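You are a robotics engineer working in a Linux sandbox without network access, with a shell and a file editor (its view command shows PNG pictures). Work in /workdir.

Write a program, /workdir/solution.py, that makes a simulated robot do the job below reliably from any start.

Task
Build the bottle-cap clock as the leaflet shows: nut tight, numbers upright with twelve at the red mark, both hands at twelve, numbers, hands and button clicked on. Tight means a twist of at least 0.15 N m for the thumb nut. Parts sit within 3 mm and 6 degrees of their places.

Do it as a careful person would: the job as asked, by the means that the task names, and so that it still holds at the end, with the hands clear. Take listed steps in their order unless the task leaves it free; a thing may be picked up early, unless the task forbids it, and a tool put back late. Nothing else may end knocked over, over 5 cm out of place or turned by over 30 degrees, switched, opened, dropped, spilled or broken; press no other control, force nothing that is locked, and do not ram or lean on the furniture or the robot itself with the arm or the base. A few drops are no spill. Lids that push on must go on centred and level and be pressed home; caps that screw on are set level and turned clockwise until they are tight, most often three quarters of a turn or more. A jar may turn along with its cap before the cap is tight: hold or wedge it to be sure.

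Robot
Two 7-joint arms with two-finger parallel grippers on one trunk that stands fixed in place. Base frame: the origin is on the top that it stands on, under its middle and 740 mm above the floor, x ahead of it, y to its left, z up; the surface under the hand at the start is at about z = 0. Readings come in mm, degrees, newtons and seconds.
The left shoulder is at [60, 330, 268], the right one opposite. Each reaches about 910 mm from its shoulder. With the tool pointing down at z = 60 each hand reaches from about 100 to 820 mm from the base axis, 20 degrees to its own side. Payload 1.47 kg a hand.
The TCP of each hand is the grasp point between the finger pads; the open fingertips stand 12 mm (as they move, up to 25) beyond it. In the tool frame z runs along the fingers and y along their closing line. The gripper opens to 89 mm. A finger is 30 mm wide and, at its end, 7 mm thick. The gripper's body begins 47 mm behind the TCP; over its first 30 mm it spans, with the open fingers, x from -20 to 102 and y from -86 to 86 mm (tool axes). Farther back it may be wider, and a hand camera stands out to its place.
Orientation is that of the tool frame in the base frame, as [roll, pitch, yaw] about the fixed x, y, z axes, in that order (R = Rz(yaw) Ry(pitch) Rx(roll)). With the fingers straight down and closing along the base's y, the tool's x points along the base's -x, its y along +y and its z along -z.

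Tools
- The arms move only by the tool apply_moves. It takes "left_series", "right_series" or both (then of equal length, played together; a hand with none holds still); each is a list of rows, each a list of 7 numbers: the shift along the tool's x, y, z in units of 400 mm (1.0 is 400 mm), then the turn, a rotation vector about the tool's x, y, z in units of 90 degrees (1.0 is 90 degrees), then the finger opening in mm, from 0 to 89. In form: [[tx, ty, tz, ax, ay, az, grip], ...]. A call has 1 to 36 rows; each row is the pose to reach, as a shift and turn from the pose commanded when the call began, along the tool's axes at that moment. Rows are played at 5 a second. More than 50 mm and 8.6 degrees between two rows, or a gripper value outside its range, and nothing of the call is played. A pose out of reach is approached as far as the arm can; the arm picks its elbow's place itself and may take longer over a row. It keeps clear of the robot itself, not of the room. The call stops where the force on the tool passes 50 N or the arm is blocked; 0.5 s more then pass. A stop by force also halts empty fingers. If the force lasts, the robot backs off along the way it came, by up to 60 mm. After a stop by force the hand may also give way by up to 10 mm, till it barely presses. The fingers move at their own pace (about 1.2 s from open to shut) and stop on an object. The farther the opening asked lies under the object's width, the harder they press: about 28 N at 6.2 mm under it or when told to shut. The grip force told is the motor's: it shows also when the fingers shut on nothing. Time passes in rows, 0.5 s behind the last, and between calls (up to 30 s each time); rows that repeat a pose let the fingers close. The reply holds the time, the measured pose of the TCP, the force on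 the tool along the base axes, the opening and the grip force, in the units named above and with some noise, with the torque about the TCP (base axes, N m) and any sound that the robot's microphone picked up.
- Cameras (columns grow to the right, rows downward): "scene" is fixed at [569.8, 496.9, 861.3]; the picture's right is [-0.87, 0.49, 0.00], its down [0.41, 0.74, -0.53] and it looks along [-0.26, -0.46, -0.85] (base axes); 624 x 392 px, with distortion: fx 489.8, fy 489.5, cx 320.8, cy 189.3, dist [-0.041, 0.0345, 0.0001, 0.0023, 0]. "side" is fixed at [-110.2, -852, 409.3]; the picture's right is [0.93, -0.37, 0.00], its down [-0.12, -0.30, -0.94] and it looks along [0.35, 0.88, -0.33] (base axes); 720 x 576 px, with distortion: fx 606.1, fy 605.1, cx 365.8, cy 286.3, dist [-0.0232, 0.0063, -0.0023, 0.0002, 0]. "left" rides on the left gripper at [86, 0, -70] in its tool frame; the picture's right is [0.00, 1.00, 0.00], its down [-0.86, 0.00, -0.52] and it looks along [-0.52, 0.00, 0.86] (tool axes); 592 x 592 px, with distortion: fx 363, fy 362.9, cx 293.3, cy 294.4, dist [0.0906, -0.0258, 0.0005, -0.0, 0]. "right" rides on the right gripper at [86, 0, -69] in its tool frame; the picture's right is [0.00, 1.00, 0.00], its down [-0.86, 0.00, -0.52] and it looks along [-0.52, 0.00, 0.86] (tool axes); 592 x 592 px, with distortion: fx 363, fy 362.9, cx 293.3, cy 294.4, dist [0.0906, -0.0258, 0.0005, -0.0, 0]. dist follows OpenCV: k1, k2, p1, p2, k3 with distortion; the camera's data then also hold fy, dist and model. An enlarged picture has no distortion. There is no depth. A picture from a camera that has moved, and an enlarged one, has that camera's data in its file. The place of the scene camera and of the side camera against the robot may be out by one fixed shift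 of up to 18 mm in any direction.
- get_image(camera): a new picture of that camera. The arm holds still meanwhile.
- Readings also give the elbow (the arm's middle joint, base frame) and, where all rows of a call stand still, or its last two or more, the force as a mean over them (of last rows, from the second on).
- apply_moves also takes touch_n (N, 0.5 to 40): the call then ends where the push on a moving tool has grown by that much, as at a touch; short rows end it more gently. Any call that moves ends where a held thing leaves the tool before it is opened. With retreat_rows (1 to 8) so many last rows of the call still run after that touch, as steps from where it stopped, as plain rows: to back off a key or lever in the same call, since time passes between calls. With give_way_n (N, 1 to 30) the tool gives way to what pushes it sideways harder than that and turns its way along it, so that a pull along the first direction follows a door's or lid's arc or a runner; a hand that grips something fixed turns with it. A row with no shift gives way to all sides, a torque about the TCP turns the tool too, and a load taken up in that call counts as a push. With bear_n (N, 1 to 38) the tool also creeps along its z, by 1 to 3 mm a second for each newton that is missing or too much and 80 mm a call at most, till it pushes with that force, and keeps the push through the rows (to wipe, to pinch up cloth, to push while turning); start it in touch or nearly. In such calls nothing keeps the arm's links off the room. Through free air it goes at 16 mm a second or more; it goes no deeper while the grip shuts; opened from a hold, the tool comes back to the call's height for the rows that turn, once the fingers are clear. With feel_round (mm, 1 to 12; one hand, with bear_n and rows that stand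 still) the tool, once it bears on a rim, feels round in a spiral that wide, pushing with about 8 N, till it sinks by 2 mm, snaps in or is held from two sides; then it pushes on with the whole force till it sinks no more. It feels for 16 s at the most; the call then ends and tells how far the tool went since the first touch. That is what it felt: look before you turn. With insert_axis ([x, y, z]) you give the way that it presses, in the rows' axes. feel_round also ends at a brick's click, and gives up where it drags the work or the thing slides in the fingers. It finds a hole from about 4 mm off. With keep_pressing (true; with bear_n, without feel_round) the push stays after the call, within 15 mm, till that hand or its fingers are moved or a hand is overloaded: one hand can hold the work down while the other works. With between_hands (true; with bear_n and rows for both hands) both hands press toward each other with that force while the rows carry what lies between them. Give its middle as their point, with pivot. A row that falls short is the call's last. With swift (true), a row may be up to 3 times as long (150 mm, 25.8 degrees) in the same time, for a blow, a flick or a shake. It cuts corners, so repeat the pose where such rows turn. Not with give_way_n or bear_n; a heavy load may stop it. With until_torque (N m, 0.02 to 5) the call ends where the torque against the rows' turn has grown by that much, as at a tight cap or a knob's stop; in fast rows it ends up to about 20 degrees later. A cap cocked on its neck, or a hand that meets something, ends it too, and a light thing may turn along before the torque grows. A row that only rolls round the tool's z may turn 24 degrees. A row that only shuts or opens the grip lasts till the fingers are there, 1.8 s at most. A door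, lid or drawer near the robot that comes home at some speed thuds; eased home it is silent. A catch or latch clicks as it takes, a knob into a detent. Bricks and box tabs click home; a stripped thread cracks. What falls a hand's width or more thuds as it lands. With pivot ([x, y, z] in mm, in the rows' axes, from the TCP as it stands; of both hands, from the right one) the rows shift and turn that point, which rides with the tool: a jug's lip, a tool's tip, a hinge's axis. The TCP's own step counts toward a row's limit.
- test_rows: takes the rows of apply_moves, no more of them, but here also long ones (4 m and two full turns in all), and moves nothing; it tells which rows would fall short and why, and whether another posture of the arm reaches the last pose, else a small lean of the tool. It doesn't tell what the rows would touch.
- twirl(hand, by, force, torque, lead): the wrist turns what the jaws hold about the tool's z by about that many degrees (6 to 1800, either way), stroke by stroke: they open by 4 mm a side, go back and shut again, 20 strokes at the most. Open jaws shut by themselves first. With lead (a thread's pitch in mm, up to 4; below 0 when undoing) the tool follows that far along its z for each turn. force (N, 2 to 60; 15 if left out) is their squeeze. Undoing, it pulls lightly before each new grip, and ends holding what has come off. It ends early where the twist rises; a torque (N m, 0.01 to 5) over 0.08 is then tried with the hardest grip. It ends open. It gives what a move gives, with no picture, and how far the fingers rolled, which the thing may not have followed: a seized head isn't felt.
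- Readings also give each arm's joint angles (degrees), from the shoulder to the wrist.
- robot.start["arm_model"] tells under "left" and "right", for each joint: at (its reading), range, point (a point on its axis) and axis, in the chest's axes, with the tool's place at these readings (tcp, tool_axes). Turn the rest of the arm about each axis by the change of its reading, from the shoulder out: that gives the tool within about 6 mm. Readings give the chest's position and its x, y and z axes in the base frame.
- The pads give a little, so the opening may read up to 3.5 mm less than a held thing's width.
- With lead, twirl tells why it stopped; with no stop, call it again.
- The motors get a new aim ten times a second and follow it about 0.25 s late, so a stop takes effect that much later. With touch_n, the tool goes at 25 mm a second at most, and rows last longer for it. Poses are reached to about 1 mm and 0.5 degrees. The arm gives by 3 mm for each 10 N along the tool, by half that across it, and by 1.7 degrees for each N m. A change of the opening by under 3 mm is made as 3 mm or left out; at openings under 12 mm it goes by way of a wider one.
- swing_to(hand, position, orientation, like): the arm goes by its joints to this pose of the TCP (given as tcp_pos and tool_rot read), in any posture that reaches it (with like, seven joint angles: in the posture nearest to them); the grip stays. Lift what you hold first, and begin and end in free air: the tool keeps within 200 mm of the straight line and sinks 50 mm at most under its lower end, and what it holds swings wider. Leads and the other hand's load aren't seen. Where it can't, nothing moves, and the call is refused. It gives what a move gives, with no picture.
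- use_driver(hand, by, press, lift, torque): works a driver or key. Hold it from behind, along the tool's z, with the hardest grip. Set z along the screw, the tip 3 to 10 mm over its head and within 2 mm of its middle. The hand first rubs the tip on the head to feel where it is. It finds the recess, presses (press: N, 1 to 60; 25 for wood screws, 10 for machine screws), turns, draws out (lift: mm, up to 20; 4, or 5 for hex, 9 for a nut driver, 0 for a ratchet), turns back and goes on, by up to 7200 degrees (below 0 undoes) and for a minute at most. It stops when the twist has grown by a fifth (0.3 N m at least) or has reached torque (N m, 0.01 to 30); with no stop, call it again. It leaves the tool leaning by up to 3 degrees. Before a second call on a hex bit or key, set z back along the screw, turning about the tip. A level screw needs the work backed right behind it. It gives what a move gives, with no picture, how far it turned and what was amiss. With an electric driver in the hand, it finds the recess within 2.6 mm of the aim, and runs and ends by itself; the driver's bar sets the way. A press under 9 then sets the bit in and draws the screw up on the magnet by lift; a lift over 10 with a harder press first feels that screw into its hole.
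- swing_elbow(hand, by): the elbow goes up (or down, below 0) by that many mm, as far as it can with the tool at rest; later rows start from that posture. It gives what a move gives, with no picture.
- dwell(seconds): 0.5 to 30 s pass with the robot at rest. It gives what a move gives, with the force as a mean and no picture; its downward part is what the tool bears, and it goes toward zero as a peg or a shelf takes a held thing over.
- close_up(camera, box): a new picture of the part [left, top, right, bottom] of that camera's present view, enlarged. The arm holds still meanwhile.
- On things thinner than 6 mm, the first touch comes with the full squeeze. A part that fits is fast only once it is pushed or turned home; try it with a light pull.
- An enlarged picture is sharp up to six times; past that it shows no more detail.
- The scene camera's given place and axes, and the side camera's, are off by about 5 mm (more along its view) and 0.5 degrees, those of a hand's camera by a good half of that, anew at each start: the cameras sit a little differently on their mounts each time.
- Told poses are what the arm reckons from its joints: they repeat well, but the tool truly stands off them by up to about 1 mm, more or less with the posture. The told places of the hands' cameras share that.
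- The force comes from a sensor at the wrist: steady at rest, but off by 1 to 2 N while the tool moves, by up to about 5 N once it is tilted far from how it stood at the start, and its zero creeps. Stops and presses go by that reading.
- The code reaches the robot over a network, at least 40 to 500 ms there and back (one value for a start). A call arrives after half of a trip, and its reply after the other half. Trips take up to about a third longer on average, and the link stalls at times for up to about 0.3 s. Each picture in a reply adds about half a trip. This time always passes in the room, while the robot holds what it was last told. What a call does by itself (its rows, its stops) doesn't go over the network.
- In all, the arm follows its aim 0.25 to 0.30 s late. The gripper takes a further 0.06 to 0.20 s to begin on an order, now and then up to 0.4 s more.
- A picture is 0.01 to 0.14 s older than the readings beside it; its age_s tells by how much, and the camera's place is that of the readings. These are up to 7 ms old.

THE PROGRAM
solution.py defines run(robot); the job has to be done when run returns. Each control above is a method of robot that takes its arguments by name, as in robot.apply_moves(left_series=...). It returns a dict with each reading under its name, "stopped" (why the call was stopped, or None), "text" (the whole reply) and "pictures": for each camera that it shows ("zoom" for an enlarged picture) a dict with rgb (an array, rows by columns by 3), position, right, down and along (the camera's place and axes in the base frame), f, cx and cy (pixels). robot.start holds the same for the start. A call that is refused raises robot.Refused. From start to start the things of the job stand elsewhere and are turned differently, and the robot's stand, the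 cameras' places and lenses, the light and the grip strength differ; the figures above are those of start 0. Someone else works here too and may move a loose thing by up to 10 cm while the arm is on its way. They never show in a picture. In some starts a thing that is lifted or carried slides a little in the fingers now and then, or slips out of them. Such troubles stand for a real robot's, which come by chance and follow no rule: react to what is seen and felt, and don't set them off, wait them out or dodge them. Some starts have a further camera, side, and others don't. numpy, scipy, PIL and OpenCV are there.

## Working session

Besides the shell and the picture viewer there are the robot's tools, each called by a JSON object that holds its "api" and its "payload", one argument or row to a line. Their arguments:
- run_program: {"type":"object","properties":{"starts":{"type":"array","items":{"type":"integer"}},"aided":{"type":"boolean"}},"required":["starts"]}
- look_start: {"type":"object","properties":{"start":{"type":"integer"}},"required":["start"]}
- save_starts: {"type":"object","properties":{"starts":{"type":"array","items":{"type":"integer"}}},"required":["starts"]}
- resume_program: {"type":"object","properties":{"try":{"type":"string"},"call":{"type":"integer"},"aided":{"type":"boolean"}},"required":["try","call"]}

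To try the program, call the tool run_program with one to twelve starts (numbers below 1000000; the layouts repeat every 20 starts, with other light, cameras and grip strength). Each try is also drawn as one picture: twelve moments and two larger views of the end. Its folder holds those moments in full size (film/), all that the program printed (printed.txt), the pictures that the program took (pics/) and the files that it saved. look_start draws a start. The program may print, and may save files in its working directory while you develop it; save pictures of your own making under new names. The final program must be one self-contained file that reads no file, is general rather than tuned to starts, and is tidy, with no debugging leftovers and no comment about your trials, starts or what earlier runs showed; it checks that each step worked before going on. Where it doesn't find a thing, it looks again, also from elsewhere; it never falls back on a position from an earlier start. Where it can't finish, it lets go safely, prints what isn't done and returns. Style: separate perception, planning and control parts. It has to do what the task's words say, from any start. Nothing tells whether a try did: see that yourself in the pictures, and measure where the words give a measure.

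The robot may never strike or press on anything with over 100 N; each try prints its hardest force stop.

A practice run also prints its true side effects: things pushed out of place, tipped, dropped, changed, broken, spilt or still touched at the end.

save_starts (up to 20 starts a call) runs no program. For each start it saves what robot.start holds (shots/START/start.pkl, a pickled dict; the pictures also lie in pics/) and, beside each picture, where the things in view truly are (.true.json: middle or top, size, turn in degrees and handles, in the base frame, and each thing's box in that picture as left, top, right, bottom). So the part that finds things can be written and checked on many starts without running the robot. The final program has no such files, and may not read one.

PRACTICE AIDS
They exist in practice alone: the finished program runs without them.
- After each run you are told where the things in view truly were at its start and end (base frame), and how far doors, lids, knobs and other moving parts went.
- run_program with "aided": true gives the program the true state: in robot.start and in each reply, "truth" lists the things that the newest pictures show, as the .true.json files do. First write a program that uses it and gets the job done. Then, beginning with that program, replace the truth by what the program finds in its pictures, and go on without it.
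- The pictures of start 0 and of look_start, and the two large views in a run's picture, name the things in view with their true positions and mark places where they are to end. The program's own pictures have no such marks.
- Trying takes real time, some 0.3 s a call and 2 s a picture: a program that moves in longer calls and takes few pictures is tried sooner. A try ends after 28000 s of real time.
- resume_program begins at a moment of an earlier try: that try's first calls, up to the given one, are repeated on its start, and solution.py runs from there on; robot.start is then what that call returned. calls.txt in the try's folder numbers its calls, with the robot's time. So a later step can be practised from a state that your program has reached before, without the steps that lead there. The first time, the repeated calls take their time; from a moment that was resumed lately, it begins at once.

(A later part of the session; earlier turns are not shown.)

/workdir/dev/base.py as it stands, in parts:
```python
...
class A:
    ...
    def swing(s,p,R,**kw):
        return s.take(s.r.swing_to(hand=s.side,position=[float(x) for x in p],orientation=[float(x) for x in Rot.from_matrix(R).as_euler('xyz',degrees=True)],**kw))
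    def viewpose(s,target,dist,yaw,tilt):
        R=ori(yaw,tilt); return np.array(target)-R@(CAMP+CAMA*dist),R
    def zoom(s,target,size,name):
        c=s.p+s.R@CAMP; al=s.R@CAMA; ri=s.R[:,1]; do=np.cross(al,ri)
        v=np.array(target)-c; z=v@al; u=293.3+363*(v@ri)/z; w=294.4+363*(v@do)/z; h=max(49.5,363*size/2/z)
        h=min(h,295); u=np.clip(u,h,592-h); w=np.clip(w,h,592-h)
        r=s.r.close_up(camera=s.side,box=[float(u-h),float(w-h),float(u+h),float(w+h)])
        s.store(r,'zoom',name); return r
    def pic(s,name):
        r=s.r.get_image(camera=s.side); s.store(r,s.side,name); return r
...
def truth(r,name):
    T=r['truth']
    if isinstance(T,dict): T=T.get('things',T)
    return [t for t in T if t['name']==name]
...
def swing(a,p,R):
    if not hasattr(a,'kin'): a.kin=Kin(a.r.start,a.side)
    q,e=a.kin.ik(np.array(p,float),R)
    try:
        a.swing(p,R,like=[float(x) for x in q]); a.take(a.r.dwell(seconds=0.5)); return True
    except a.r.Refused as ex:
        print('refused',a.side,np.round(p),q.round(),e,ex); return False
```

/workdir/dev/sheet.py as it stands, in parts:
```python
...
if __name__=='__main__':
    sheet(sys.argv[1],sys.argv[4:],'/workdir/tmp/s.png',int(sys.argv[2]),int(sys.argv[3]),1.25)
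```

{"api": "run_program", "payload": {
  "starts": [1,2,3,4,5,6,7,8,9,10],
  "aided": true
}}

```text
start 1: the program ran to its end; ended at 43 s after 20 calls; force stops 0; side effects: none; picture: runs/004_start1/film.png
truly, at the start (base frame, mm): clock movement middle [188.0, 215.0, 29.0], turned 120.0 degrees; clock face board middle [396.0, 296.0, 42.0], turned -64.0 degrees; steel washer middle [420.0, -176.0, 21.0], turned -93.0 degrees; number cap middle [202.0, -202.0, 26.0], turned -75.0 degrees; number cap middle [206.0, -254.0, 26.0], turned -112.0 degrees; number cap middle [209.0, -306.0, 26.0], turned -82.0 degrees; number cap middle [212.0, -358.0, 26.0], turned -57.0 degrees; number cap middle [254.0, -199.0, 26.0], turned -97.0 degrees; number cap middle [257.0, -251.0, 26.0], turned -69.0 degrees; number cap middle [261.0, -303.0, 26.0], turned -119.0 degrees; number cap middle [264.0, -355.0, 26.0], turned -79.0 degrees; number cap middle [306.0, -196.0, 26.0], turned -102.0 degrees; number cap middle [309.0, -248.0, 26.0], turned -63.0 degrees; number cap middle [312.0, -300.0, 26.0], turned -93.0 degrees; number cap middle [316.0, -352.0, 26.0], turned -52.0 degrees; thumb nut middle [478.0, -214.0, 15.0], turned -102.0 degrees
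truly, at the end (base frame, mm): clock movement middle [188.0, 215.0, 29.0], turned 120.0 degrees; clock face board middle [396.0, 296.0, 42.0], turned -64.0 degrees; steel washer middle [420.0, -176.0, 21.0], turned -93.0 degrees; number cap middle [202.0, -202.0, 26.0], turned -75.0 degrees; number cap middle [206.0, -254.0, 26.0], turned -112.0 degrees; number cap middle [209.0, -306.0, 26.0], turned -82.0 degrees; number cap middle [212.0, -358.0, 26.0], turned -57.0 degrees; number cap middle [254.0, -199.0, 26.0], turned -97.0 degrees; number cap middle [257.0, -251.0, 26.0], turned -69.0 degrees; number cap middle [261.0, -303.0, 26.0], turned -119.0 degrees; number cap middle [264.0, -355.0, 26.0], turned -79.0 degrees; number cap middle [306.0, -196.0, 26.0], turned -102.0 degrees; number cap middle [309.0, -248.0, 26.0], turned -63.0 degrees; number cap middle [312.0, -300.0, 26.0], turned -93.0 degrees; number cap middle [316.0, -352.0, 26.0], turned -52.0 degrees; thumb nut middle [478.0, -214.0, 15.0], turned -102.0 degrees
 [333.6 367.7 415.6] [-179.8  -31.1  159.8] w 88.9 F [-0.2 -0.1  1.1] T [-0.05 -0.09 -0.02] q [-1.4, -12.0, 2.8, 98.6, -10.6, 122.7, 157.7] | None | []
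 [ 333.7 -387.9  415.8] [-179.9  -30.8 -160.1] w 88.9 F [ 0.   0.  -0.2] T [ 0.01  0.01 -0.02] q [-2.4, -12.3, 1.4, 99.0, -12.3, 121.8, 155.1] | None | []
 [ 467.  -286.2  236.9] [180.  -31.1 179.9] w 88.9 F [ 0.   0.3 -0.1] T [-0.03  0.    0.01] q [-1.7, 14.5, 7.2, 96.8, 1.2, 99.8, -174.3] | None | []
 [ 329.7 -285.6  183. ] [179.9   9.7 179.7] w 88.9 F [ 0.1  0.  -0.3] T [0. 0. 0.] q [17.1, -48.1, -6.8, 165.3, -8.7, 53.4, -162.9] | None | []
 [ 259.5 -239.9  222.3] [179.9 -31.  -90.2] w 88.9 F [-0.3 -0.1 -0.4] T [-0.02 -0.04  0.02] q [43.2, -33.4, 3.5, 148.8, -19.1, 87.9, 140.5] | None | []

start 2: the program ran to its end; ended at 51 s after 20 calls; force stops 0; side effects: none; picture: runs/004_start2/film.png
truly, at the start (base frame, mm): clock movement middle [140.0, 148.0, 29.0], turned 24.0 degrees; clock face board middle [326.0, 283.0, 42.0], turned -89.0 degrees; steel washer middle [411.0, -170.0, 21.0], turned -89.0 degrees; number cap middle [164.0, -215.0, 26.0], turned -62.0 degrees; number cap middle [178.0, -265.0, 26.0], turned -99.0 degrees; number cap middle [193.0, -315.0, 26.0], turned -69.0 degrees; number cap middle [207.0, -365.0, 26.0], turned -44.0 degrees; number cap middle [214.0, -201.0, 26.0], turned -84.0 degrees; number cap middle [228.0, -251.0, 26.0], turned -56.0 degrees; number cap middle [243.0, -301.0, 26.0], turned -106.0 degrees; number cap middle [257.0, -351.0, 26.0], turned -66.0 degrees; number cap middle [264.0, -186.0, 26.0], turned -89.0 degrees; number cap middle [278.0, -236.0, 26.0], turned -50.0 degrees; number cap middle [293.0, -287.0, 26.0], turned -80.0 degrees; number cap middle [307.0, -337.0, 26.0], turned -39.0 degrees; thumb nut middle [477.0, -228.0, 15.0], turned 104.0 degrees
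truly, at the end (base frame, mm): clock movement middle [140.0, 148.0, 29.0], turned 24.0 degrees; clock face board middle [326.0, 283.0, 42.0], turned -89.0 degrees; steel washer middle [411.0, -170.0, 21.0], turned -89.0 degrees; number cap middle [164.0, -215.0, 26.0], turned -62.0 degrees; number cap middle [178.0, -265.0, 26.0], turned -99.0 degrees; number cap middle [193.0, -315.0, 26.0], turned -69.0 degrees; number cap middle [207.0, -365.0, 26.0], turned -44.0 degrees; number cap middle [214.0, -201.0, 26.0], turned -84.0 degrees; number cap middle [228.0, -251.0, 26.0], turned -56.0 degrees; number cap middle [243.0, -301.0, 26.0], turned -106.0 degrees; number cap middle [257.0, -351.0, 26.0], turned -66.0 degrees; number cap middle [264.0, -186.0, 26.0], turned -89.0 degrees; number cap middle [278.0, -236.0, 26.0], turned -50.0 degrees; number cap middle [293.0, -287.0, 26.0], turned -80.0 degrees; number cap middle [307.0, -337.0, 26.0], turned -39.0 degrees; thumb nut middle [477.0, -228.0, 15.0], turned 104.0 degrees
 [334.4 367.9 415.7] [-180.   -31.   159.8] w 88.8 F [0.2 0.  0.2] T [-0.03  0.03 -0.03] q [-2.5, -12.0, 3.8, 98.6, -10.6, 122.6, 157.5] | None | []
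 [ 334.2 -387.6  415.5] [ 179.8  -30.8 -160. ] w 88.8 F [ 0.6 -0.2  0. ] T [ 0.03  0.08 -0.04] q [-2.4, -12.2, 1.2, 98.8, -12.1, 121.9, 155.0] | None | []
 [ 458.  -279.4  236.8] [-179.8  -31.1  179.7] w 88.8 F [ 0.7 -0.4  0.2] T [ 0.04  0.07 -0.03] q [0.5, 12.7, 5.5, 99.1, 2.0, 99.1, -173.8] | None | []
 [ 320.  -280.3  183.6] [179.8  10.  179.8] w 88.8 F [-0.2 -0.1 -0.1] T [ 0.02 -0.04  0.  ] q [17.9, -51.1, -5.7, 166.7, -8.2, 54.8, -161.7] | None | []
 [ 235.2 -239.1  221.9] [179.9 -31.1 -90.1] w 88.8 F [ 0.3 -0.2 -0.4] T [ 0.    0.04 -0.02] q [47.4, -36.7, 3.2, 150.8, -17.5, 90.4, 143.5] | None | []

start 3: the program ran to its end; ended at 51 s after 20 calls; force stops 0; side effects: none; picture: runs/004_start3/film.png
truly, at the start (base frame, mm): clock movement middle [117.0, 162.0, 29.0], turned 140.0 degrees; clock face board middle [390.0, 461.0, 42.0], turned -58.0 degrees; steel washer middle [386.0, -19.0, 21.0], turned -90.0 degrees; number cap middle [108.0, -52.0, 26.0], turned -51.0 degrees; number cap middle [131.0, -98.0, 26.0], turned -88.0 degrees; number cap middle [155.0, -144.0, 26.0], turned -58.0 degrees; number cap middle [179.0, -190.0, 26.0], turned -33.0 degrees; number cap middle [154.0, -28.0, 26.0], turned -73.0 degrees; number cap middle [178.0, -74.0, 26.0], turned -45.0 degrees; number cap middle [201.0, -120.0, 26.0], turned -95.0 degrees; number cap middle [225.0, -167.0, 26.0], turned -55.0 degrees; number cap middle [200.0, -4.0, 26.0], turned -78.0 degrees; number cap middle [224.0, -50.0, 26.0], turned -39.0 degrees; number cap middle [248.0, -97.0, 26.0], turned -69.0 degrees; number cap middle [271.0, -143.0, 26.0], turned -28.0 degrees; thumb nut middle [467.0, -65.0, 11.0], turned -84.0 degrees
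truly, at the end (base frame, mm): clock movement middle [117.0, 162.0, 29.0], turned 140.0 degrees; clock face board middle [390.0, 461.0, 42.0], turned -58.0 degrees; steel washer middle [386.0, -19.0, 21.0], turned -90.0 degrees; number cap middle [108.0, -52.0, 26.0], turned -51.0 degrees; number cap middle [131.0, -98.0, 26.0], turned -88.0 degrees; number cap middle [155.0, -144.0, 26.0], turned -58.0 degrees; number cap middle [179.0, -190.0, 26.0], turned -33.0 degrees; number cap middle [154.0, -28.0, 26.0], turned -73.0 degrees; number cap middle [178.0, -74.0, 26.0], turned -45.0 degrees; number cap middle [201.0, -120.0, 26.0], turned -95.0 degrees; number cap middle [225.0, -167.0, 26.0], turned -55.0 degrees; number cap middle [200.0, -4.0, 26.0], turned -78.0 degrees; number cap middle [224.0, -50.0, 26.0], turned -39.0 degrees; number cap middle [248.0, -97.0, 26.0], turned -69.0 degrees; number cap middle [271.0, -143.0, 26.0], turned -28.0 degrees; thumb nut middle [467.0, -65.0, 11.0], turned -84.0 degrees
 [334.  367.7 415.8] [-179.7  -31.1  159.9] w 88.7 F [ 0.4 -0.2 -0.1] T [0.02 0.05 0.  ] q [-0.9, -12.0, 2.3, 98.5, -10.6, 122.8, 157.8] | None | []
 [ 334.  -387.6  415.8] [ 180.   -31.1 -159.8] w 88.7 F [ 0.  -0.3  0.8] T [ 0.03 -0.07 -0.01] q [1.6, -12.0, -2.0, 98.7, -12.8, 122.3, 155.6] | None | []
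 [ 432.8 -129.1  236.9] [-179.7  -30.9 -180. ] w 88.7 F [ 0.1 -0.9  0.4] T [ 0.09 -0.03 -0.06] q [19.8, 14.7, 2.3, 96.7, 10.5, 97.5, -159.2] | None | []
 [ 295.6 -128.7  182.9] [-179.7    9.8 -179.9] w 88.7 F [ 0.  -0.2 -0.1] T [0.03 0.   0.01] q [45.1, -35.1, -0.3, 157.8, -9.4, 50.8, -129.7] | None | []
 [189.8 -60.7 222. ] [179.9 -31.  -89.9] w 88.7 F [-0.7  0.4  1.1] T [-0.01 -0.1   0.07] q [63.8, -7.8, 7.7, 126.0, -8.4, 91.2, 163.2] | None | []

start 4: the program ran to its end; ended at 49 s after 20 calls; force stops 0; side effects: none; picture: runs/004_start4/film.png
truly, at the start (base frame, mm): clock movement middle [117.0, 47.0, 29.0], turned -154.0 degrees; clock face board middle [401.0, 387.0, 42.0], turned -114.0 degrees; steel washer middle [457.0, -112.0, 21.0], turned -81.0 degrees; number cap middle [156.0, -54.0, 26.0], turned -82.0 degrees; number cap middle [152.0, -106.0, 26.0], turned -119.0 degrees; number cap middle [149.0, -158.0, 26.0], turned -89.0 degrees; number cap middle [145.0, -210.0, 26.0], turned -64.0 degrees; number cap middle [207.0, -57.0, 26.0], turned -104.0 degrees; number cap middle [204.0, -109.0, 26.0], turned -76.0 degrees; number cap middle [201.0, -161.0, 26.0], turned -126.0 degrees; number cap middle [197.0, -213.0, 26.0], turned -86.0 degrees; number cap middle [259.0, -61.0, 26.0], turned -109.0 degrees; number cap middle [256.0, -113.0, 26.0], turned -70.0 degrees; number cap middle [252.0, -165.0, 26.0], turned -100.0 degrees; number cap middle [249.0, -216.0, 26.0], turned -59.0 degrees; thumb nut middle [520.0, -153.0, 15.0], turned -174.0 degrees
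truly, at the end (base frame, mm): clock movement middle [117.0, 47.0, 29.0], turned -154.0 degrees; clock face board middle [401.0, 387.0, 42.0], turned -114.0 degrees; steel washer middle [457.0, -112.0, 21.0], turned -81.0 degrees; number cap middle [156.0, -54.0, 26.0], turned -82.0 degrees; number cap middle [152.0, -106.0, 26.0], turned -119.0 degrees; number cap middle [149.0, -158.0, 26.0], turned -89.0 degrees; number cap middle [145.0, -210.0, 26.0], turned -64.0 degrees; number cap middle [207.0, -57.0, 26.0], turned -104.0 degrees; number cap middle [204.0, -109.0, 26.0], turned -76.0 degrees; number cap middle [201.0, -161.0, 26.0], turned -126.0 degrees; number cap middle [197.0, -213.0, 26.0], turned -86.0 degrees; number cap middle [259.0, -61.0, 26.0], turned -109.0 degrees; number cap middle [256.0, -113.0, 26.0], turned -70.0 degrees; number cap middle [252.0, -165.0, 26.0], turned -100.0 degrees; number cap middle [249.0, -216.0, 26.0], turned -59.0 degrees; thumb nut middle [520.0, -153.0, 15.0], turned -174.0 degrees
 [333.8 368.3 416. ] [-180.   -31.   159.9] w 88.7 F [-0.3  0.2  0.1] T [-0.03 -0.04  0.01] q [-0.9, -12.1, 2.4, 98.6, -10.8, 122.7, 157.8] | None | []
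 [ 334.2 -387.5  416. ] [-179.8  -31.1 -160.2] w 88.7 F [-0.9  0.2  0.5] T [ 0.   -0.15  0.03] q [-1.2, -12.1, 0.4, 98.7, -12.5, 122.1, 155.4] | None | []
 [ 503.9 -222.5  237.2] [-179.9  -31.   179.7] w 88.7 F [-1.1  0.1  1.1] T [-0.01 -0.23  0.  ] q [6.3, 23.6, 5.4, 83.8, 4.0, 103.0, -168.1] | None | []
 [ 366.  -222.3  182.9] [179.9  10.  179.9] w 88.7 F [ 0.4 -0.2 -0.3] T [0.03 0.05 0.  ] q [21.6, -33.5, -0.3, 157.5, -5.1, 46.8, -155.4] | None | []
 [202.7 -98.3 222.3] [-179.9  -31.2  -90.1] w 88.7 F [ 0.8 -0.6 -1.1] T [ 0.    0.1  -0.07] q [62.2, -13.7, 5.8, 132.0, -10.1, 90.7, 160.1] | None | []

start 5: the program ran to its end; ended at 51 s after 20 calls; force stops 0; side effects: none; picture: runs/004_start5/film.png
truly, at the start (base frame, mm): clock movement middle [160.0, 28.0, 29.0], turned 6.0 degrees; clock face board middle [370.0, 182.0, 42.0], turned -103.0 degrees; steel washer middle [408.0, -218.0, 21.0], turned -86.0 degrees; number cap middle [205.0, -221.0, 26.0], turned -85.0 degrees; number cap middle [199.0, -273.0, 26.0], turned -122.0 degrees; number cap middle [193.0, -325.0, 26.0], turned -92.0 degrees; number cap middle [186.0, -376.0, 26.0], turned -67.0 degrees; number cap middle [257.0, -228.0, 26.0], turned -107.0 degrees; number cap middle [251.0, -279.0, 26.0], turned -79.0 degrees; number cap middle [244.0, -331.0, 26.0], turned -129.0 degrees; number cap middle [238.0, -383.0, 26.0], turned -89.0 degrees; number cap middle [309.0, -234.0, 26.0], turned -112.0 degrees; number cap middle [302.0, -286.0, 26.0], turned -73.0 degrees; number cap middle [296.0, -337.0, 26.0], turned -103.0 degrees; number cap middle [289.0, -389.0, 26.0], turned -62.0 degrees; thumb nut middle [477.0, -280.0, 15.0], turned 73.0 degrees
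truly, at the end (base frame, mm): clock movement middle [160.0, 28.0, 29.0], turned 6.0 degrees; clock face board middle [370.0, 182.0, 42.0], turned -103.0 degrees; steel washer middle [408.0, -218.0, 21.0], turned -86.0 degrees; number cap middle [205.0, -221.0, 26.0], turned -85.0 degrees; number cap middle [199.0, -273.0, 26.0], turned -122.0 degrees; number cap middle [193.0, -325.0, 26.0], turned -92.0 degrees; number cap middle [186.0, -376.0, 26.0], turned -67.0 degrees; number cap middle [257.0, -228.0, 26.0], turned -107.0 degrees; number cap middle [251.0, -279.0, 26.0], turned -79.0 degrees; number cap middle [244.0, -331.0, 26.0], turned -129.0 degrees; number cap middle [238.0, -383.0, 26.0], turned -89.0 degrees; number cap middle [309.0, -234.0, 26.0], turned -112.0 degrees; number cap middle [302.0, -286.0, 26.0], turned -73.0 degrees; number cap middle [296.0, -337.0, 26.0], turned -103.0 degrees; number cap middle [289.0, -389.0, 26.0], turned -62.0 degrees; thumb nut middle [477.0, -280.0, 15.0], turned 73.0 degrees
 [334.  367.9 416.4] [179.8 -30.9 160.2] w 88.7 F [-0.4 -0.1  0.2] T [ 0.02 -0.06 -0.02] q [-0.5, -12.1, 2.1, 98.5, -10.8, 122.7, 158.2] | None | []
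 [ 333.4 -388.1  416.2] [-179.9  -30.8 -159.9] w 88.7 F [ 0.2  0.  -0.2] T [ 0.    0.04 -0.01] q [-1.9, -12.4, 1.0, 99.0, -12.5, 121.8, 154.9] | None | []
 [ 454.9 -328.1  237.2] [-179.9  -31.3 -180. ] w 88.7 F [ 0.   0.3 -0.1] T [-0.04 -0.01  0.02] q [-22.5, 13.0, 25.3, 100.1, -3.6, 99.4, -175.8] | None | []
 [ 317.4 -328.1  182.7] [-179.9    9.9 -179.9] w 88.7 F [ 0.1 -0.1 -0.1] T [0.01 0.01 0.01] q [13.5, -54.4, -13.1, 167.6, -13.9, 56.8, -168.5] | None | []
 [ 247.6 -268.2  221.8] [179.6 -31.  -89.8] w 88.7 F [ 0.1  0.1 -0.3] T [-0.04  0.02  0.  ] q [41.5, -40.1, 3.0, 153.2, -19.9, 89.4, 137.5] | None | []

start 6: the program ran to its end; ended at 48 s after 20 calls; force stops 0; side effects: none; picture: runs/004_start6/film.png
truly, at the start (base frame, mm): clock movement middle [206.0, 379.0, 29.0], turned -64.0 degrees; clock face board middle [438.0, 469.0, 42.0], turned -100.0 degrees; steel washer middle [435.0, 31.0, 21.0], turned -90.0 degrees; number cap middle [236.0, 8.0, 26.0], turned -115.0 degrees; number cap middle [205.0, -34.0, 26.0], turned -152.0 degrees; number cap middle [174.0, -75.0, 26.0], turned -122.0 degrees; number cap middle [143.0, -117.0, 26.0], turned -97.0 degrees; number cap middle [278.0, -23.0, 26.0], turned -137.0 degrees; number cap middle [247.0, -65.0, 26.0], turned -109.0 degrees; number cap middle [216.0, -107.0, 26.0], turned -159.0 degrees; number cap middle [185.0, -148.0, 26.0], turned -119.0 degrees; number cap middle [320.0, -54.0, 26.0], turned -142.0 degrees; number cap middle [289.0, -96.0, 26.0], turned -103.0 degrees; number cap middle [258.0, -138.0, 26.0], turned -133.0 degrees; number cap middle [226.0, -179.0, 26.0], turned -92.0 degrees; thumb nut middle [541.0, 68.0, 5.0], turned 162.0 degrees
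truly, at the end (base frame, mm): clock movement middle [206.0, 379.0, 29.0], turned -64.0 degrees; clock face board middle [438.0, 469.0, 42.0], turned -100.0 degrees; steel washer middle [435.0, 31.0, 21.0], turned -90.0 degrees; number cap middle [236.0, 8.0, 26.0], turned -115.0 degrees; number cap middle [205.0, -34.0, 26.0], turned -152.0 degrees; number cap middle [174.0, -75.0, 26.0], turned -122.0 degrees; number cap middle [143.0, -117.0, 26.0], turned -97.0 degrees; number cap middle [278.0, -23.0, 26.0], turned -137.0 degrees; number cap middle [247.0, -65.0, 26.0], turned -109.0 degrees; number cap middle [216.0, -107.0, 26.0], turned -159.0 degrees; number cap middle [185.0, -148.0, 26.0], turned -119.0 degrees; number cap middle [320.0, -54.0, 26.0], turned -142.0 degrees; number cap middle [289.0, -96.0, 26.0], turned -103.0 degrees; number cap middle [258.0, -138.0, 26.0], turned -133.0 degrees; number cap middle [226.0, -179.0, 26.0], turned -92.0 degrees; thumb nut middle [541.0, 68.0, 5.0], turned 162.0 degrees
 [334.  367.7 415.9] [-180.   -31.2  159.9] w 88.8 F [ 0.9 -0.3 -1.2] T [0.07 0.19 0.  ] q [-3.2, -12.0, 4.5, 98.5, -10.6, 122.7, 157.4] | None | []
 [ 333.5 -387.6  415.7] [-179.9  -31.1 -160. ] w 88.8 F [0.3 0.  0.1] T [-0.02  0.04  0.  ] q [-1.2, -12.2, 0.5, 98.9, -12.5, 122.1, 155.2] | None | []
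 [481.7 -79.  236.6] [-180.   -31.1 -179.9] w 88.8 F [-0.4 -0.4  0. ] T [ 0.03 -0.05 -0.03] q [21.4, 28.6, 3.9, 77.0, 11.1, 102.8, -155.0] | None | []
 [344.3 -78.7 182.7] [-179.7   10.  -179.8] w 88.8 F [-0.4 -0.4  0.1] T [ 0.08 -0.06  0.02] q [44.1, -19.1, 0.7, 146.1, -9.7, 46.5, -129.2] | None | []
 [231.7 -48.8 222.3] [-179.9  -30.8  -90.1] w 88.8 F [-0.1 -0.4  0. ] T [0.03 0.   0.02] q [54.0, -3.1, 13.0, 121.1, -11.0, 90.6, 159.5] | None | []

start 7: the program ran to its end; ended at 34 s after 20 calls; force stops 0; side effects: none; picture: runs/004_start7/film.png
truly, at the start (base frame, mm): clock movement middle [107.0, -107.0, 29.0], turned -5.0 degrees; clock face board middle [379.0, -72.0, 42.0], turned -94.0 degrees; steel washer middle [414.0, -515.0, 21.0], turned -91.0 degrees; number cap middle [200.0, -483.0, 26.0], turned -117.0 degrees; number cap middle [168.0, -523.0, 26.0], turned -154.0 degrees; number cap middle [136.0, -564.0, 26.0], turned -124.0 degrees; number cap middle [103.0, -605.0, 26.0], turned -99.0 degrees; number cap middle [241.0, -515.0, 26.0], turned -139.0 degrees; number cap middle [209.0, -556.0, 26.0], turned -111.0 degrees; number cap middle [176.0, -596.0, 26.0], turned -161.0 degrees; number cap middle [144.0, -637.0, 26.0], turned -121.0 degrees; number cap middle [282.0, -547.0, 26.0], turned -144.0 degrees; number cap middle [249.0, -588.0, 26.0], turned -105.0 degrees; number cap middle [217.0, -629.0, 26.0], turned -135.0 degrees; number cap middle [185.0, -669.0, 26.0], turned -94.0 degrees; thumb nut middle [466.0, -539.0, 15.0], turned -161.0 degrees
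truly, at the end (base frame, mm): clock movement middle [107.0, -107.0, 29.0], turned -5.0 degrees; clock face board middle [379.0, -72.0, 42.0], turned -94.0 degrees; steel washer middle [414.0, -515.0, 21.0], turned -91.0 degrees; number cap middle [200.0, -483.0, 26.0], turned -117.0 degrees; number cap middle [168.0, -523.0, 26.0], turned -154.0 degrees; number cap middle [136.0, -564.0, 26.0], turned -124.0 degrees; number cap middle [103.0, -605.0, 26.0], turned -99.0 degrees; number cap middle [241.0, -515.0, 26.0], turned -139.0 degrees; number cap middle [209.0, -556.0, 26.0], turned -111.0 degrees; number cap middle [176.0, -596.0, 26.0], turned -161.0 degrees; number cap middle [144.0, -637.0, 26.0], turned -121.0 degrees; number cap middle [282.0, -547.0, 26.0], turned -144.0 degrees; number cap middle [249.0, -588.0, 26.0], turned -105.0 degrees; number cap middle [217.0, -629.0, 26.0], turned -135.0 degrees; number cap middle [185.0, -669.0, 26.0], turned -94.0 degrees; thumb nut middle [466.0, -539.0, 15.0], turned -161.0 degrees
 [333.9 367.7 416.1] [-179.6  -30.9  159.7] w 88.8 F [ 0.2  0.  -0.3] T [0.01 0.03 0.01] q [-2.1, -12.1, 3.4, 98.5, -10.4, 122.7, 157.4] | None | []
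 [ 334.  -387.4  415.7] [-179.9  -31.1 -160.4] w 88.8 F [0.8 0.2 0.2] T [-0.01  0.1   0.  ] q [-1.4, -12.1, 0.5, 98.7, -12.4, 122.1, 155.5] | None | []
 [ 460.4 -625.   237.2] [180.  -30.9 179.9] w 88.8 F [1.  0.2 0.1] T [-0.02  0.13  0.02] q [-26.6, 28.6, -3.1, 77.0, -13.5, 101.6, 150.9] | None | ['the left forearm leant on something, up to 8 N', 'stops so far: 1']
 [ 323.3 -625.6  182.7] [-180.    10.  -179.9] w 88.8 F [ 0.4 -0.4 -0.3] T [0.06 0.05 0.01] q [-48.8, -15.3, -2.9, 142.5, 9.7, 46.9, 122.0] | None | ['the left forearm leant on something, up to 8 N', 'stops so far: 1']
 [ 192.9 -539.2  221.9] [180.  -30.7 -90. ] w 88.8 F [ 0.  -0.1 -0.6] T [-0.01 -0.01  0.  ] q [-37.7, -73.9, -0.1, 174.1, -27.2, 62.6, 61.2] | None | ['the left forearm leant on something, up to 7 N', 'stops so far: 1']

start 8: the program ran to its end; ended at 48 s after 20 calls; force stops 0; side effects: none; picture: runs/004_start8/film.png
truly, at the start (base frame, mm): clock movement middle [185.0, 411.0, 29.0], turned 19.0 degrees; clock face board middle [450.0, 442.0, 42.0], turned -93.0 degrees; steel washer middle [455.0, -79.0, 21.0], turned -86.0 degrees; number cap middle [159.0, -81.0, 26.0], turned -79.0 degrees; number cap middle [158.0, -133.0, 26.0], turned -116.0 degrees; number cap middle [158.0, -185.0, 26.0], turned -86.0 degrees; number cap middle [157.0, -237.0, 26.0], turned -61.0 degrees; number cap middle [211.0, -82.0, 26.0], turned -101.0 degrees; number cap middle [210.0, -134.0, 26.0], turned -73.0 degrees; number cap middle [210.0, -186.0, 26.0], turned -123.0 degrees; number cap middle [209.0, -238.0, 26.0], turned -83.0 degrees; number cap middle [263.0, -82.0, 26.0], turned -106.0 degrees; number cap middle [262.0, -134.0, 26.0], turned -67.0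 degrees; number cap middle [262.0, -186.0, 26.0], turned -97.0 degrees; number cap middle [261.0, -238.0, 26.0], turned -56.0 degrees; thumb nut middle [456.0, -133.0, 15.0], turned -167.0 degrees
truly, at the end (base frame, mm): clock movement middle [185.0, 411.0, 29.0], turned 19.0 degrees; clock face board middle [450.0, 442.0, 42.0], turned -93.0 degrees; steel washer middle [455.0, -79.0, 21.0], turned -86.0 degrees; number cap middle [159.0, -81.0, 26.0], turned -79.0 degrees; number cap middle [158.0, -133.0, 26.0], turned -116.0 degrees; number cap middle [158.0, -185.0, 26.0], turned -86.0 degrees; number cap middle [157.0, -237.0, 26.0], turned -61.0 degrees; number cap middle [211.0, -82.0, 26.0], turned -101.0 degrees; number cap middle [210.0, -134.0, 26.0], turned -73.0 degrees; number cap middle [210.0, -186.0, 26.0], turned -123.0 degrees; number cap middle [209.0, -238.0, 26.0], turned -83.0 degrees; number cap middle [263.0, -82.0, 26.0], turned -106.0 degrees; number cap middle [262.0, -134.0, 26.0], turned -67.0 degrees; number cap middle [262.0, -186.0, 26.0], turned -97.0 degrees; number cap middle [261.0, -238.0, 26.0], turned -56.0 degrees; thumb nut middle [456.0, -133.0, 15.0], turned -167.0 degrees
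 [333.7 367.5 416. ] [-179.7  -30.8  159.6] w 88.7 F [0.2 0.7 0.3] T [-0.09  0.    0.05] q [-0.6, -12.2, 2.1, 98.7, -10.6, 122.6, 157.6] | None | []
 [ 333.9 -387.2  415.8] [ 179.8  -30.9 -159.7] w 88.7 F [ 0.1  0.  -0.2] T [-0.01  0.03  0.  ] q [-0.8, -12.2, -0.1, 98.8, -12.4, 122.1, 155.1] | None | []
 [ 501.7 -188.8  237.1] [-179.7  -30.8  179.6] w 88.7 F [ 0.  -0.1 -0.1] T [0.01 0.01 0.  ] q [10.7, 24.6, 3.9, 82.5, 5.9, 102.9, -165.1] | None | []
 [ 364.4 -189.   183.2] [-179.9   10.  -179.9] w 88.7 F [-0.1  0.2 -0.2] T [-0.02 -0.02  0.01] q [28.4, -30.4, -1.1, 155.3, -7.2, 46.5, -148.1] | None | []
 [ 210.1 -122.7  222.2] [179.9 -30.8 -89.9] w 88.7 F [ 0.1  0.2 -0.3] T [-0.04  0.   -0.02] q [61.4, -17.9, 4.0, 135.9, -11.3, 90.2, 157.6] | None | []

start 9: the program ran to its end; ended at 47 s after 20 calls; force stops 0; side effects: none; picture: runs/004_start9/film.png
truly, at the start (base frame, mm): clock movement middle [215.0, 521.0, 29.0], turned 102.0 degrees; clock face board middle [426.0, 433.0, 42.0], turned -75.0 degrees; steel washer middle [390.0, -43.0, 21.0], turned -76.0 degrees; number cap middle [104.0, -4.0, 26.0], turned -47.0 degrees; number cap middle [130.0, -49.0, 26.0], turned -84.0 degrees; number cap middle [157.0, -94.0, 26.0], turned -54.0 degrees; number cap middle [184.0, -138.0, 26.0], turned -29.0 degrees; number cap middle [148.0, 22.0, 26.0], turned -69.0 degrees; number cap middle [175.0, -22.0, 26.0], turned -41.0 degrees; number cap middle [202.0, -67.0, 26.0], turned -91.0 degrees; number cap middle [228.0, -112.0, 26.0], turned -51.0 degrees; number cap middle [193.0, 49.0, 26.0], turned -74.0 degrees; number cap middle [220.0, 4.0, 26.0], turned -35.0 degrees; number cap middle [246.0, -40.0, 26.0], turned -65.0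 degrees; number cap middle [273.0, -85.0, 26.0], turned -24.0 degrees; thumb nut middle [532.0, 87.0, 5.0], turned 167.0 degrees
truly, at the end (base frame, mm): clock movement middle [215.0, 521.0, 29.0], turned 102.0 degrees; clock face board middle [426.0, 433.0, 42.0], turned -75.0 degrees; steel washer middle [390.0, -43.0, 21.0], turned -76.0 degrees; number cap middle [104.0, -4.0, 26.0], turned -47.0 degrees; number cap middle [130.0, -49.0, 26.0], turned -84.0 degrees; number cap middle [157.0, -94.0, 26.0], turned -54.0 degrees; number cap middle [184.0, -138.0, 26.0], turned -29.0 degrees; number cap middle [148.0, 22.0, 26.0], turned -69.0 degrees; number cap middle [175.0, -22.0, 26.0], turned -41.0 degrees; number cap middle [202.0, -67.0, 26.0], turned -91.0 degrees; number cap middle [228.0, -112.0, 26.0], turned -51.0 degrees; number cap middle [193.0, 49.0, 26.0], turned -74.0 degrees; number cap middle [220.0, 4.0, 26.0], turned -35.0 degrees; number cap middle [246.0, -40.0, 26.0], turned -65.0 degrees; number cap middle [273.0, -85.0, 26.0], turned -24.0 degrees; thumb nut middle [532.0, 87.0, 5.0], turned 167.0 degrees
 [334.  367.9 416.2] [179.8 -31.1 160. ] w 88.8 F [ 0.2  0.2 -0.2] T [-0.02  0.05  0.04] q [0.8, -12.0, 1.1, 98.5, -11.0, 122.8, 158.3] | None | []
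 [ 333.9 -387.9  415.7] [-179.9  -31.  -160.2] w 88.8 F [ 0.2  0.  -0.2] T [ 0.    0.05 -0.01] q [-2.6, -12.2, 1.4, 98.8, -12.3, 122.0, 155.1] | None | []
 [ 436.3 -152.7  236.8] [-179.9  -30.9  179.7] w 88.8 F [ 0.   0.  -0.3] T [0.   0.02 0.  ] q [16.0, 13.7, 3.7, 98.1, 9.2, 97.5, -161.2] | None | []
 [ 299.3 -153.1  183.1] [-180.    10.1 -179.9] w 88.8 F [ 0.2 -0.1 -0.3] T [0.02 0.02 0.01] q [41.2, -39.1, -0.6, 160.4, -8.9, 51.3, -134.2] | None | []
 [187.8  -8.  221.6] [-179.9  -30.9  -89.9] w 88.8 F [ 0.  -0.1 -0.4] T [ 0.   -0.01  0.01] q [63.4, 1.6, 10.9, 115.7, -8.4, 92.7, 166.2] | None | []

start 10: the program ran to its end; ended at 48 s after 20 calls; force stops 0; side effects: none; picture: runs/004_start10/film.png
truly, at the start (base frame, mm): clock movement middle [74.0, 217.0, 29.0], turned 47.0 degrees; clock face board middle [414.0, 366.0, 42.0], turned -110.0 degrees; steel washer middle [355.0, -82.0, 21.0], turned -88.0 degrees; number cap middle [173.0, -77.0, 26.0], turned -92.0 degrees; number cap middle [160.0, -128.0, 26.0], turned -129.0 degrees; number cap middle [148.0, -178.0, 26.0], turned -99.0 degrees; number cap middle [135.0, -229.0, 26.0], turned -74.0 degrees; number cap middle [223.0, -90.0, 26.0], turned -114.0 degrees; number cap middle [211.0, -140.0, 26.0], turned -86.0 degrees; number cap middle [198.0, -191.0, 26.0], turned -136.0 degrees; number cap middle [186.0, -241.0, 26.0], turned -96.0 degrees; number cap middle [274.0, -103.0, 26.0], turned -119.0 degrees; number cap middle [261.0, -153.0, 26.0], turned -80.0 degrees; number cap middle [249.0, -204.0, 26.0], turned -110.0 degrees; number cap middle [236.0, -254.0, 26.0], turned -69.0 degrees; thumb nut middle [391.0, -141.0, 15.0], turned -82.0 degrees
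truly, at the end (base frame, mm): clock movement middle [74.0, 217.0, 29.0], turned 47.0 degrees; clock face board middle [414.0, 366.0, 42.0], turned -110.0 degrees; steel washer middle [355.0, -82.0, 21.0], turned -88.0 degrees; number cap middle [173.0, -77.0, 26.0], turned -92.0 degrees; number cap middle [160.0, -128.0, 26.0], turned -129.0 degrees; number cap middle [148.0, -178.0, 26.0], turned -99.0 degrees; number cap middle [135.0, -229.0, 26.0], turned -74.0 degrees; number cap middle [223.0, -90.0, 26.0], turned -114.0 degrees; number cap middle [211.0, -140.0, 26.0], turned -86.0 degrees; number cap middle [198.0, -191.0, 26.0], turned -136.0 degrees; number cap middle [186.0, -241.0, 26.0], turned -96.0 degrees; number cap middle [274.0, -103.0, 26.0], turned -119.0 degrees; number cap middle [261.0, -153.0, 26.0], turned -80.0 degrees; number cap middle [249.0, -204.0, 26.0], turned -110.0 degrees; number cap middle [236.0, -254.0, 26.0], turned -69.0 degrees; thumb nut middle [391.0, -141.0, 15.0], turned -82.0 degrees
 [334.  367.8 416.1] [-180.  -31.  160.] w 88.8 F [ 0.4  0.1 -0.3] T [-0.01  0.08  0.03] q [-0.5, -12.1, 2.1, 98.5, -10.8, 122.7, 158.0] | None | []
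 [ 334.1 -387.7  415.9] [ 179.8  -31.1 -159.8] w 88.8 F [-0.6  0.5 -0.7] T [-0.09 -0.04  0.06] q [0.4, -12.0, -1.1, 98.6, -12.5, 122.2, 155.3] | None | []
 [ 401.8 -192.4  237.1] [180.  -31.1 179.8] w 88.8 F [-0.8  0.6  0. ] T [-0.08 -0.1   0.04] q [16.0, 5.2, 0.2, 108.8, 8.4, 96.0, -165.0] | None | []
 [ 264.2 -191.9  183. ] [-179.9   10.2 -179.9] w 88.8 F [0.  0.  0.2] T [ 0.01  0.   -0.01] q [40.3, -54.4, -0.9, 167.8, -8.5, 59.1, -136.4] | None | []
 [ 205.  -128.8  222.2] [179.9 -30.9 -90. ] w 88.8 F [-0.6  0.7 -0.7] T [-0.14 -0.08  0.04] q [61.5, -19.3, 4.2, 137.1, -11.0, 90.6, 157.8] | None | []
```

```bash
cd /workdir; ls runs
```

```text
002_start0
003_start0
004_start1
004_start10
004_start2
004_start3
004_start4
004_start5
004_start6
004_start7
004_start8
004_start9
```

```bash
cd /workdir; cat > dev/multi.py <<'EOF'
import sys,pickle,cv2,numpy as np,glob
# multi.py cols size path1 path2 ...
cols,size=int(sys.argv[1]),int(sys.argv[2]); ims=[]
for f in sys.argv[3:]:
    im=pickle.load(open(f,'rb'))['rgb'][:,:,::-1].copy() if f.endswith('pkl') else cv2.imread(f)
    if im is None: continue
    im=cv2.resize(im,(size,size*im.shape[0]//im.shape[1]),interpolation=cv2.INTER_AREA)
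    im=cv2.copyMakeBorder(im,0,max(0,size-im.shape[0]),0,0,0)[:size]
    cv2.putText(im,f.replace('runs/','').replace('pics/','')[:-4],(5,14),0,0.45,(0,255,255),1); ims.append(im)
while len(ims)%cols: ims.append(np.zeros_like(ims[0]))
cv2.imwrite('/workdir/tmp/s.png',np.vstack([np.hstack(ims[i:i+cols]) for i in range(0,len(ims),cols)]))
EOF
python3 dev/multi.py 4 400 runs/004_start{1,2,3,4,5,6,7,8,9,10}/x_strip0.pkl runs/004_start{3,8}/x_strip1.pkl; cp tmp/s.png tmp/s1.png; python3 dev/multi.py 3 480 runs/004_start{7,9}/x_s{r,m,l}.pkl
```

```text
(no output)
```

View /workdir/tmp/s1.png

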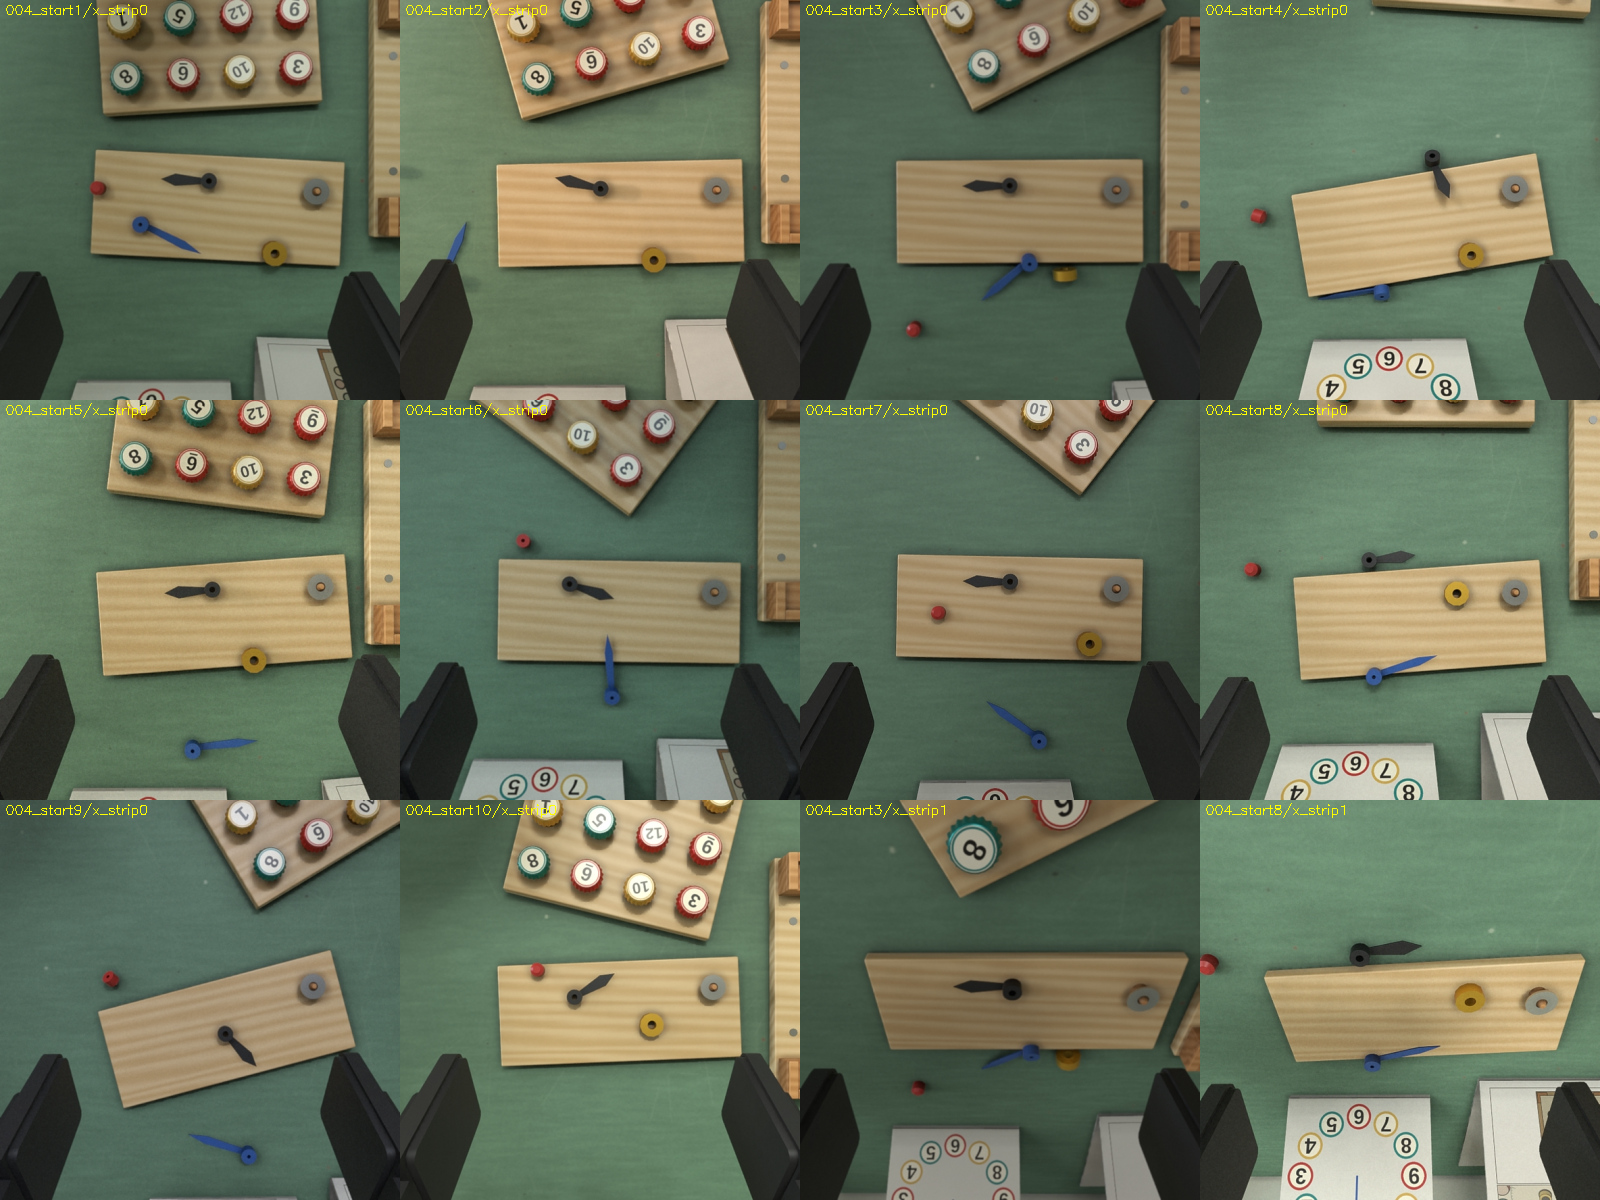

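View /workdir/tmp/s.png

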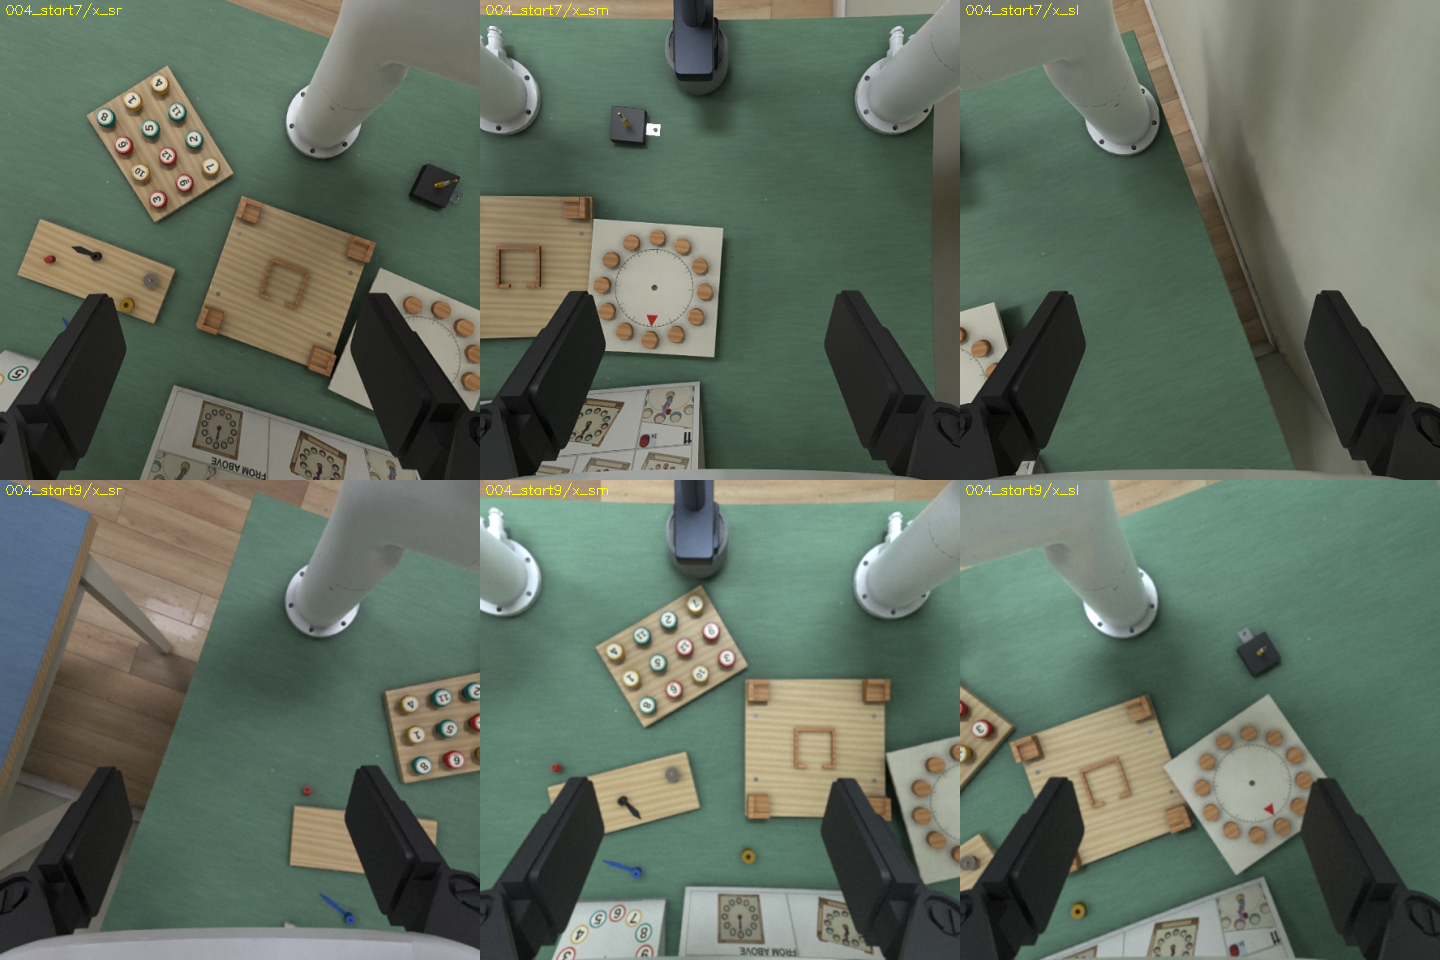

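```bash
cd /workdir; cat > dev/e2.py <<'EOF'
def run(robot):
    L=A(robot,'left'); R=A(robot,'right')
    w=np.array(truth(robot.start,'steel washer')[0]['centre']); caps=np.array([t['centre'] for t in truth(robot.start,'number cap')])
    swing(L,*L.viewpose([300,330,0],520,180-20,31)); 
    swing(R,*R.viewpose([300,-400,0],520,180+20,31)); 
    L.pic('sl'); R.pic('sr')
    swing(L,*L.viewpose([300,30,0],520,180,31)); L.pic('sm')
    swing(L,*L.viewpose([300,330,0],520,180-20,31)); 
    t=w+[20,-110,-10]
    swing(R,*R.viewpose(t+[60,0,0],400,180,31)); R.zoom(t,460,'strip0')
    for i,(dx,dy) in enumerate([(-60,-100),(-60,80),(80,-100),(80,80)]): R.zoom(t+[dx,dy,0],220,f'q{i}')
    t=caps.mean(0)
    swing(R,*R.viewpose(t,300,-90,31)); R.zoom(t,240,'tray')
EOF
cat dev/base.py dev/e2.py > solution.py
```

```text
(no output)
```

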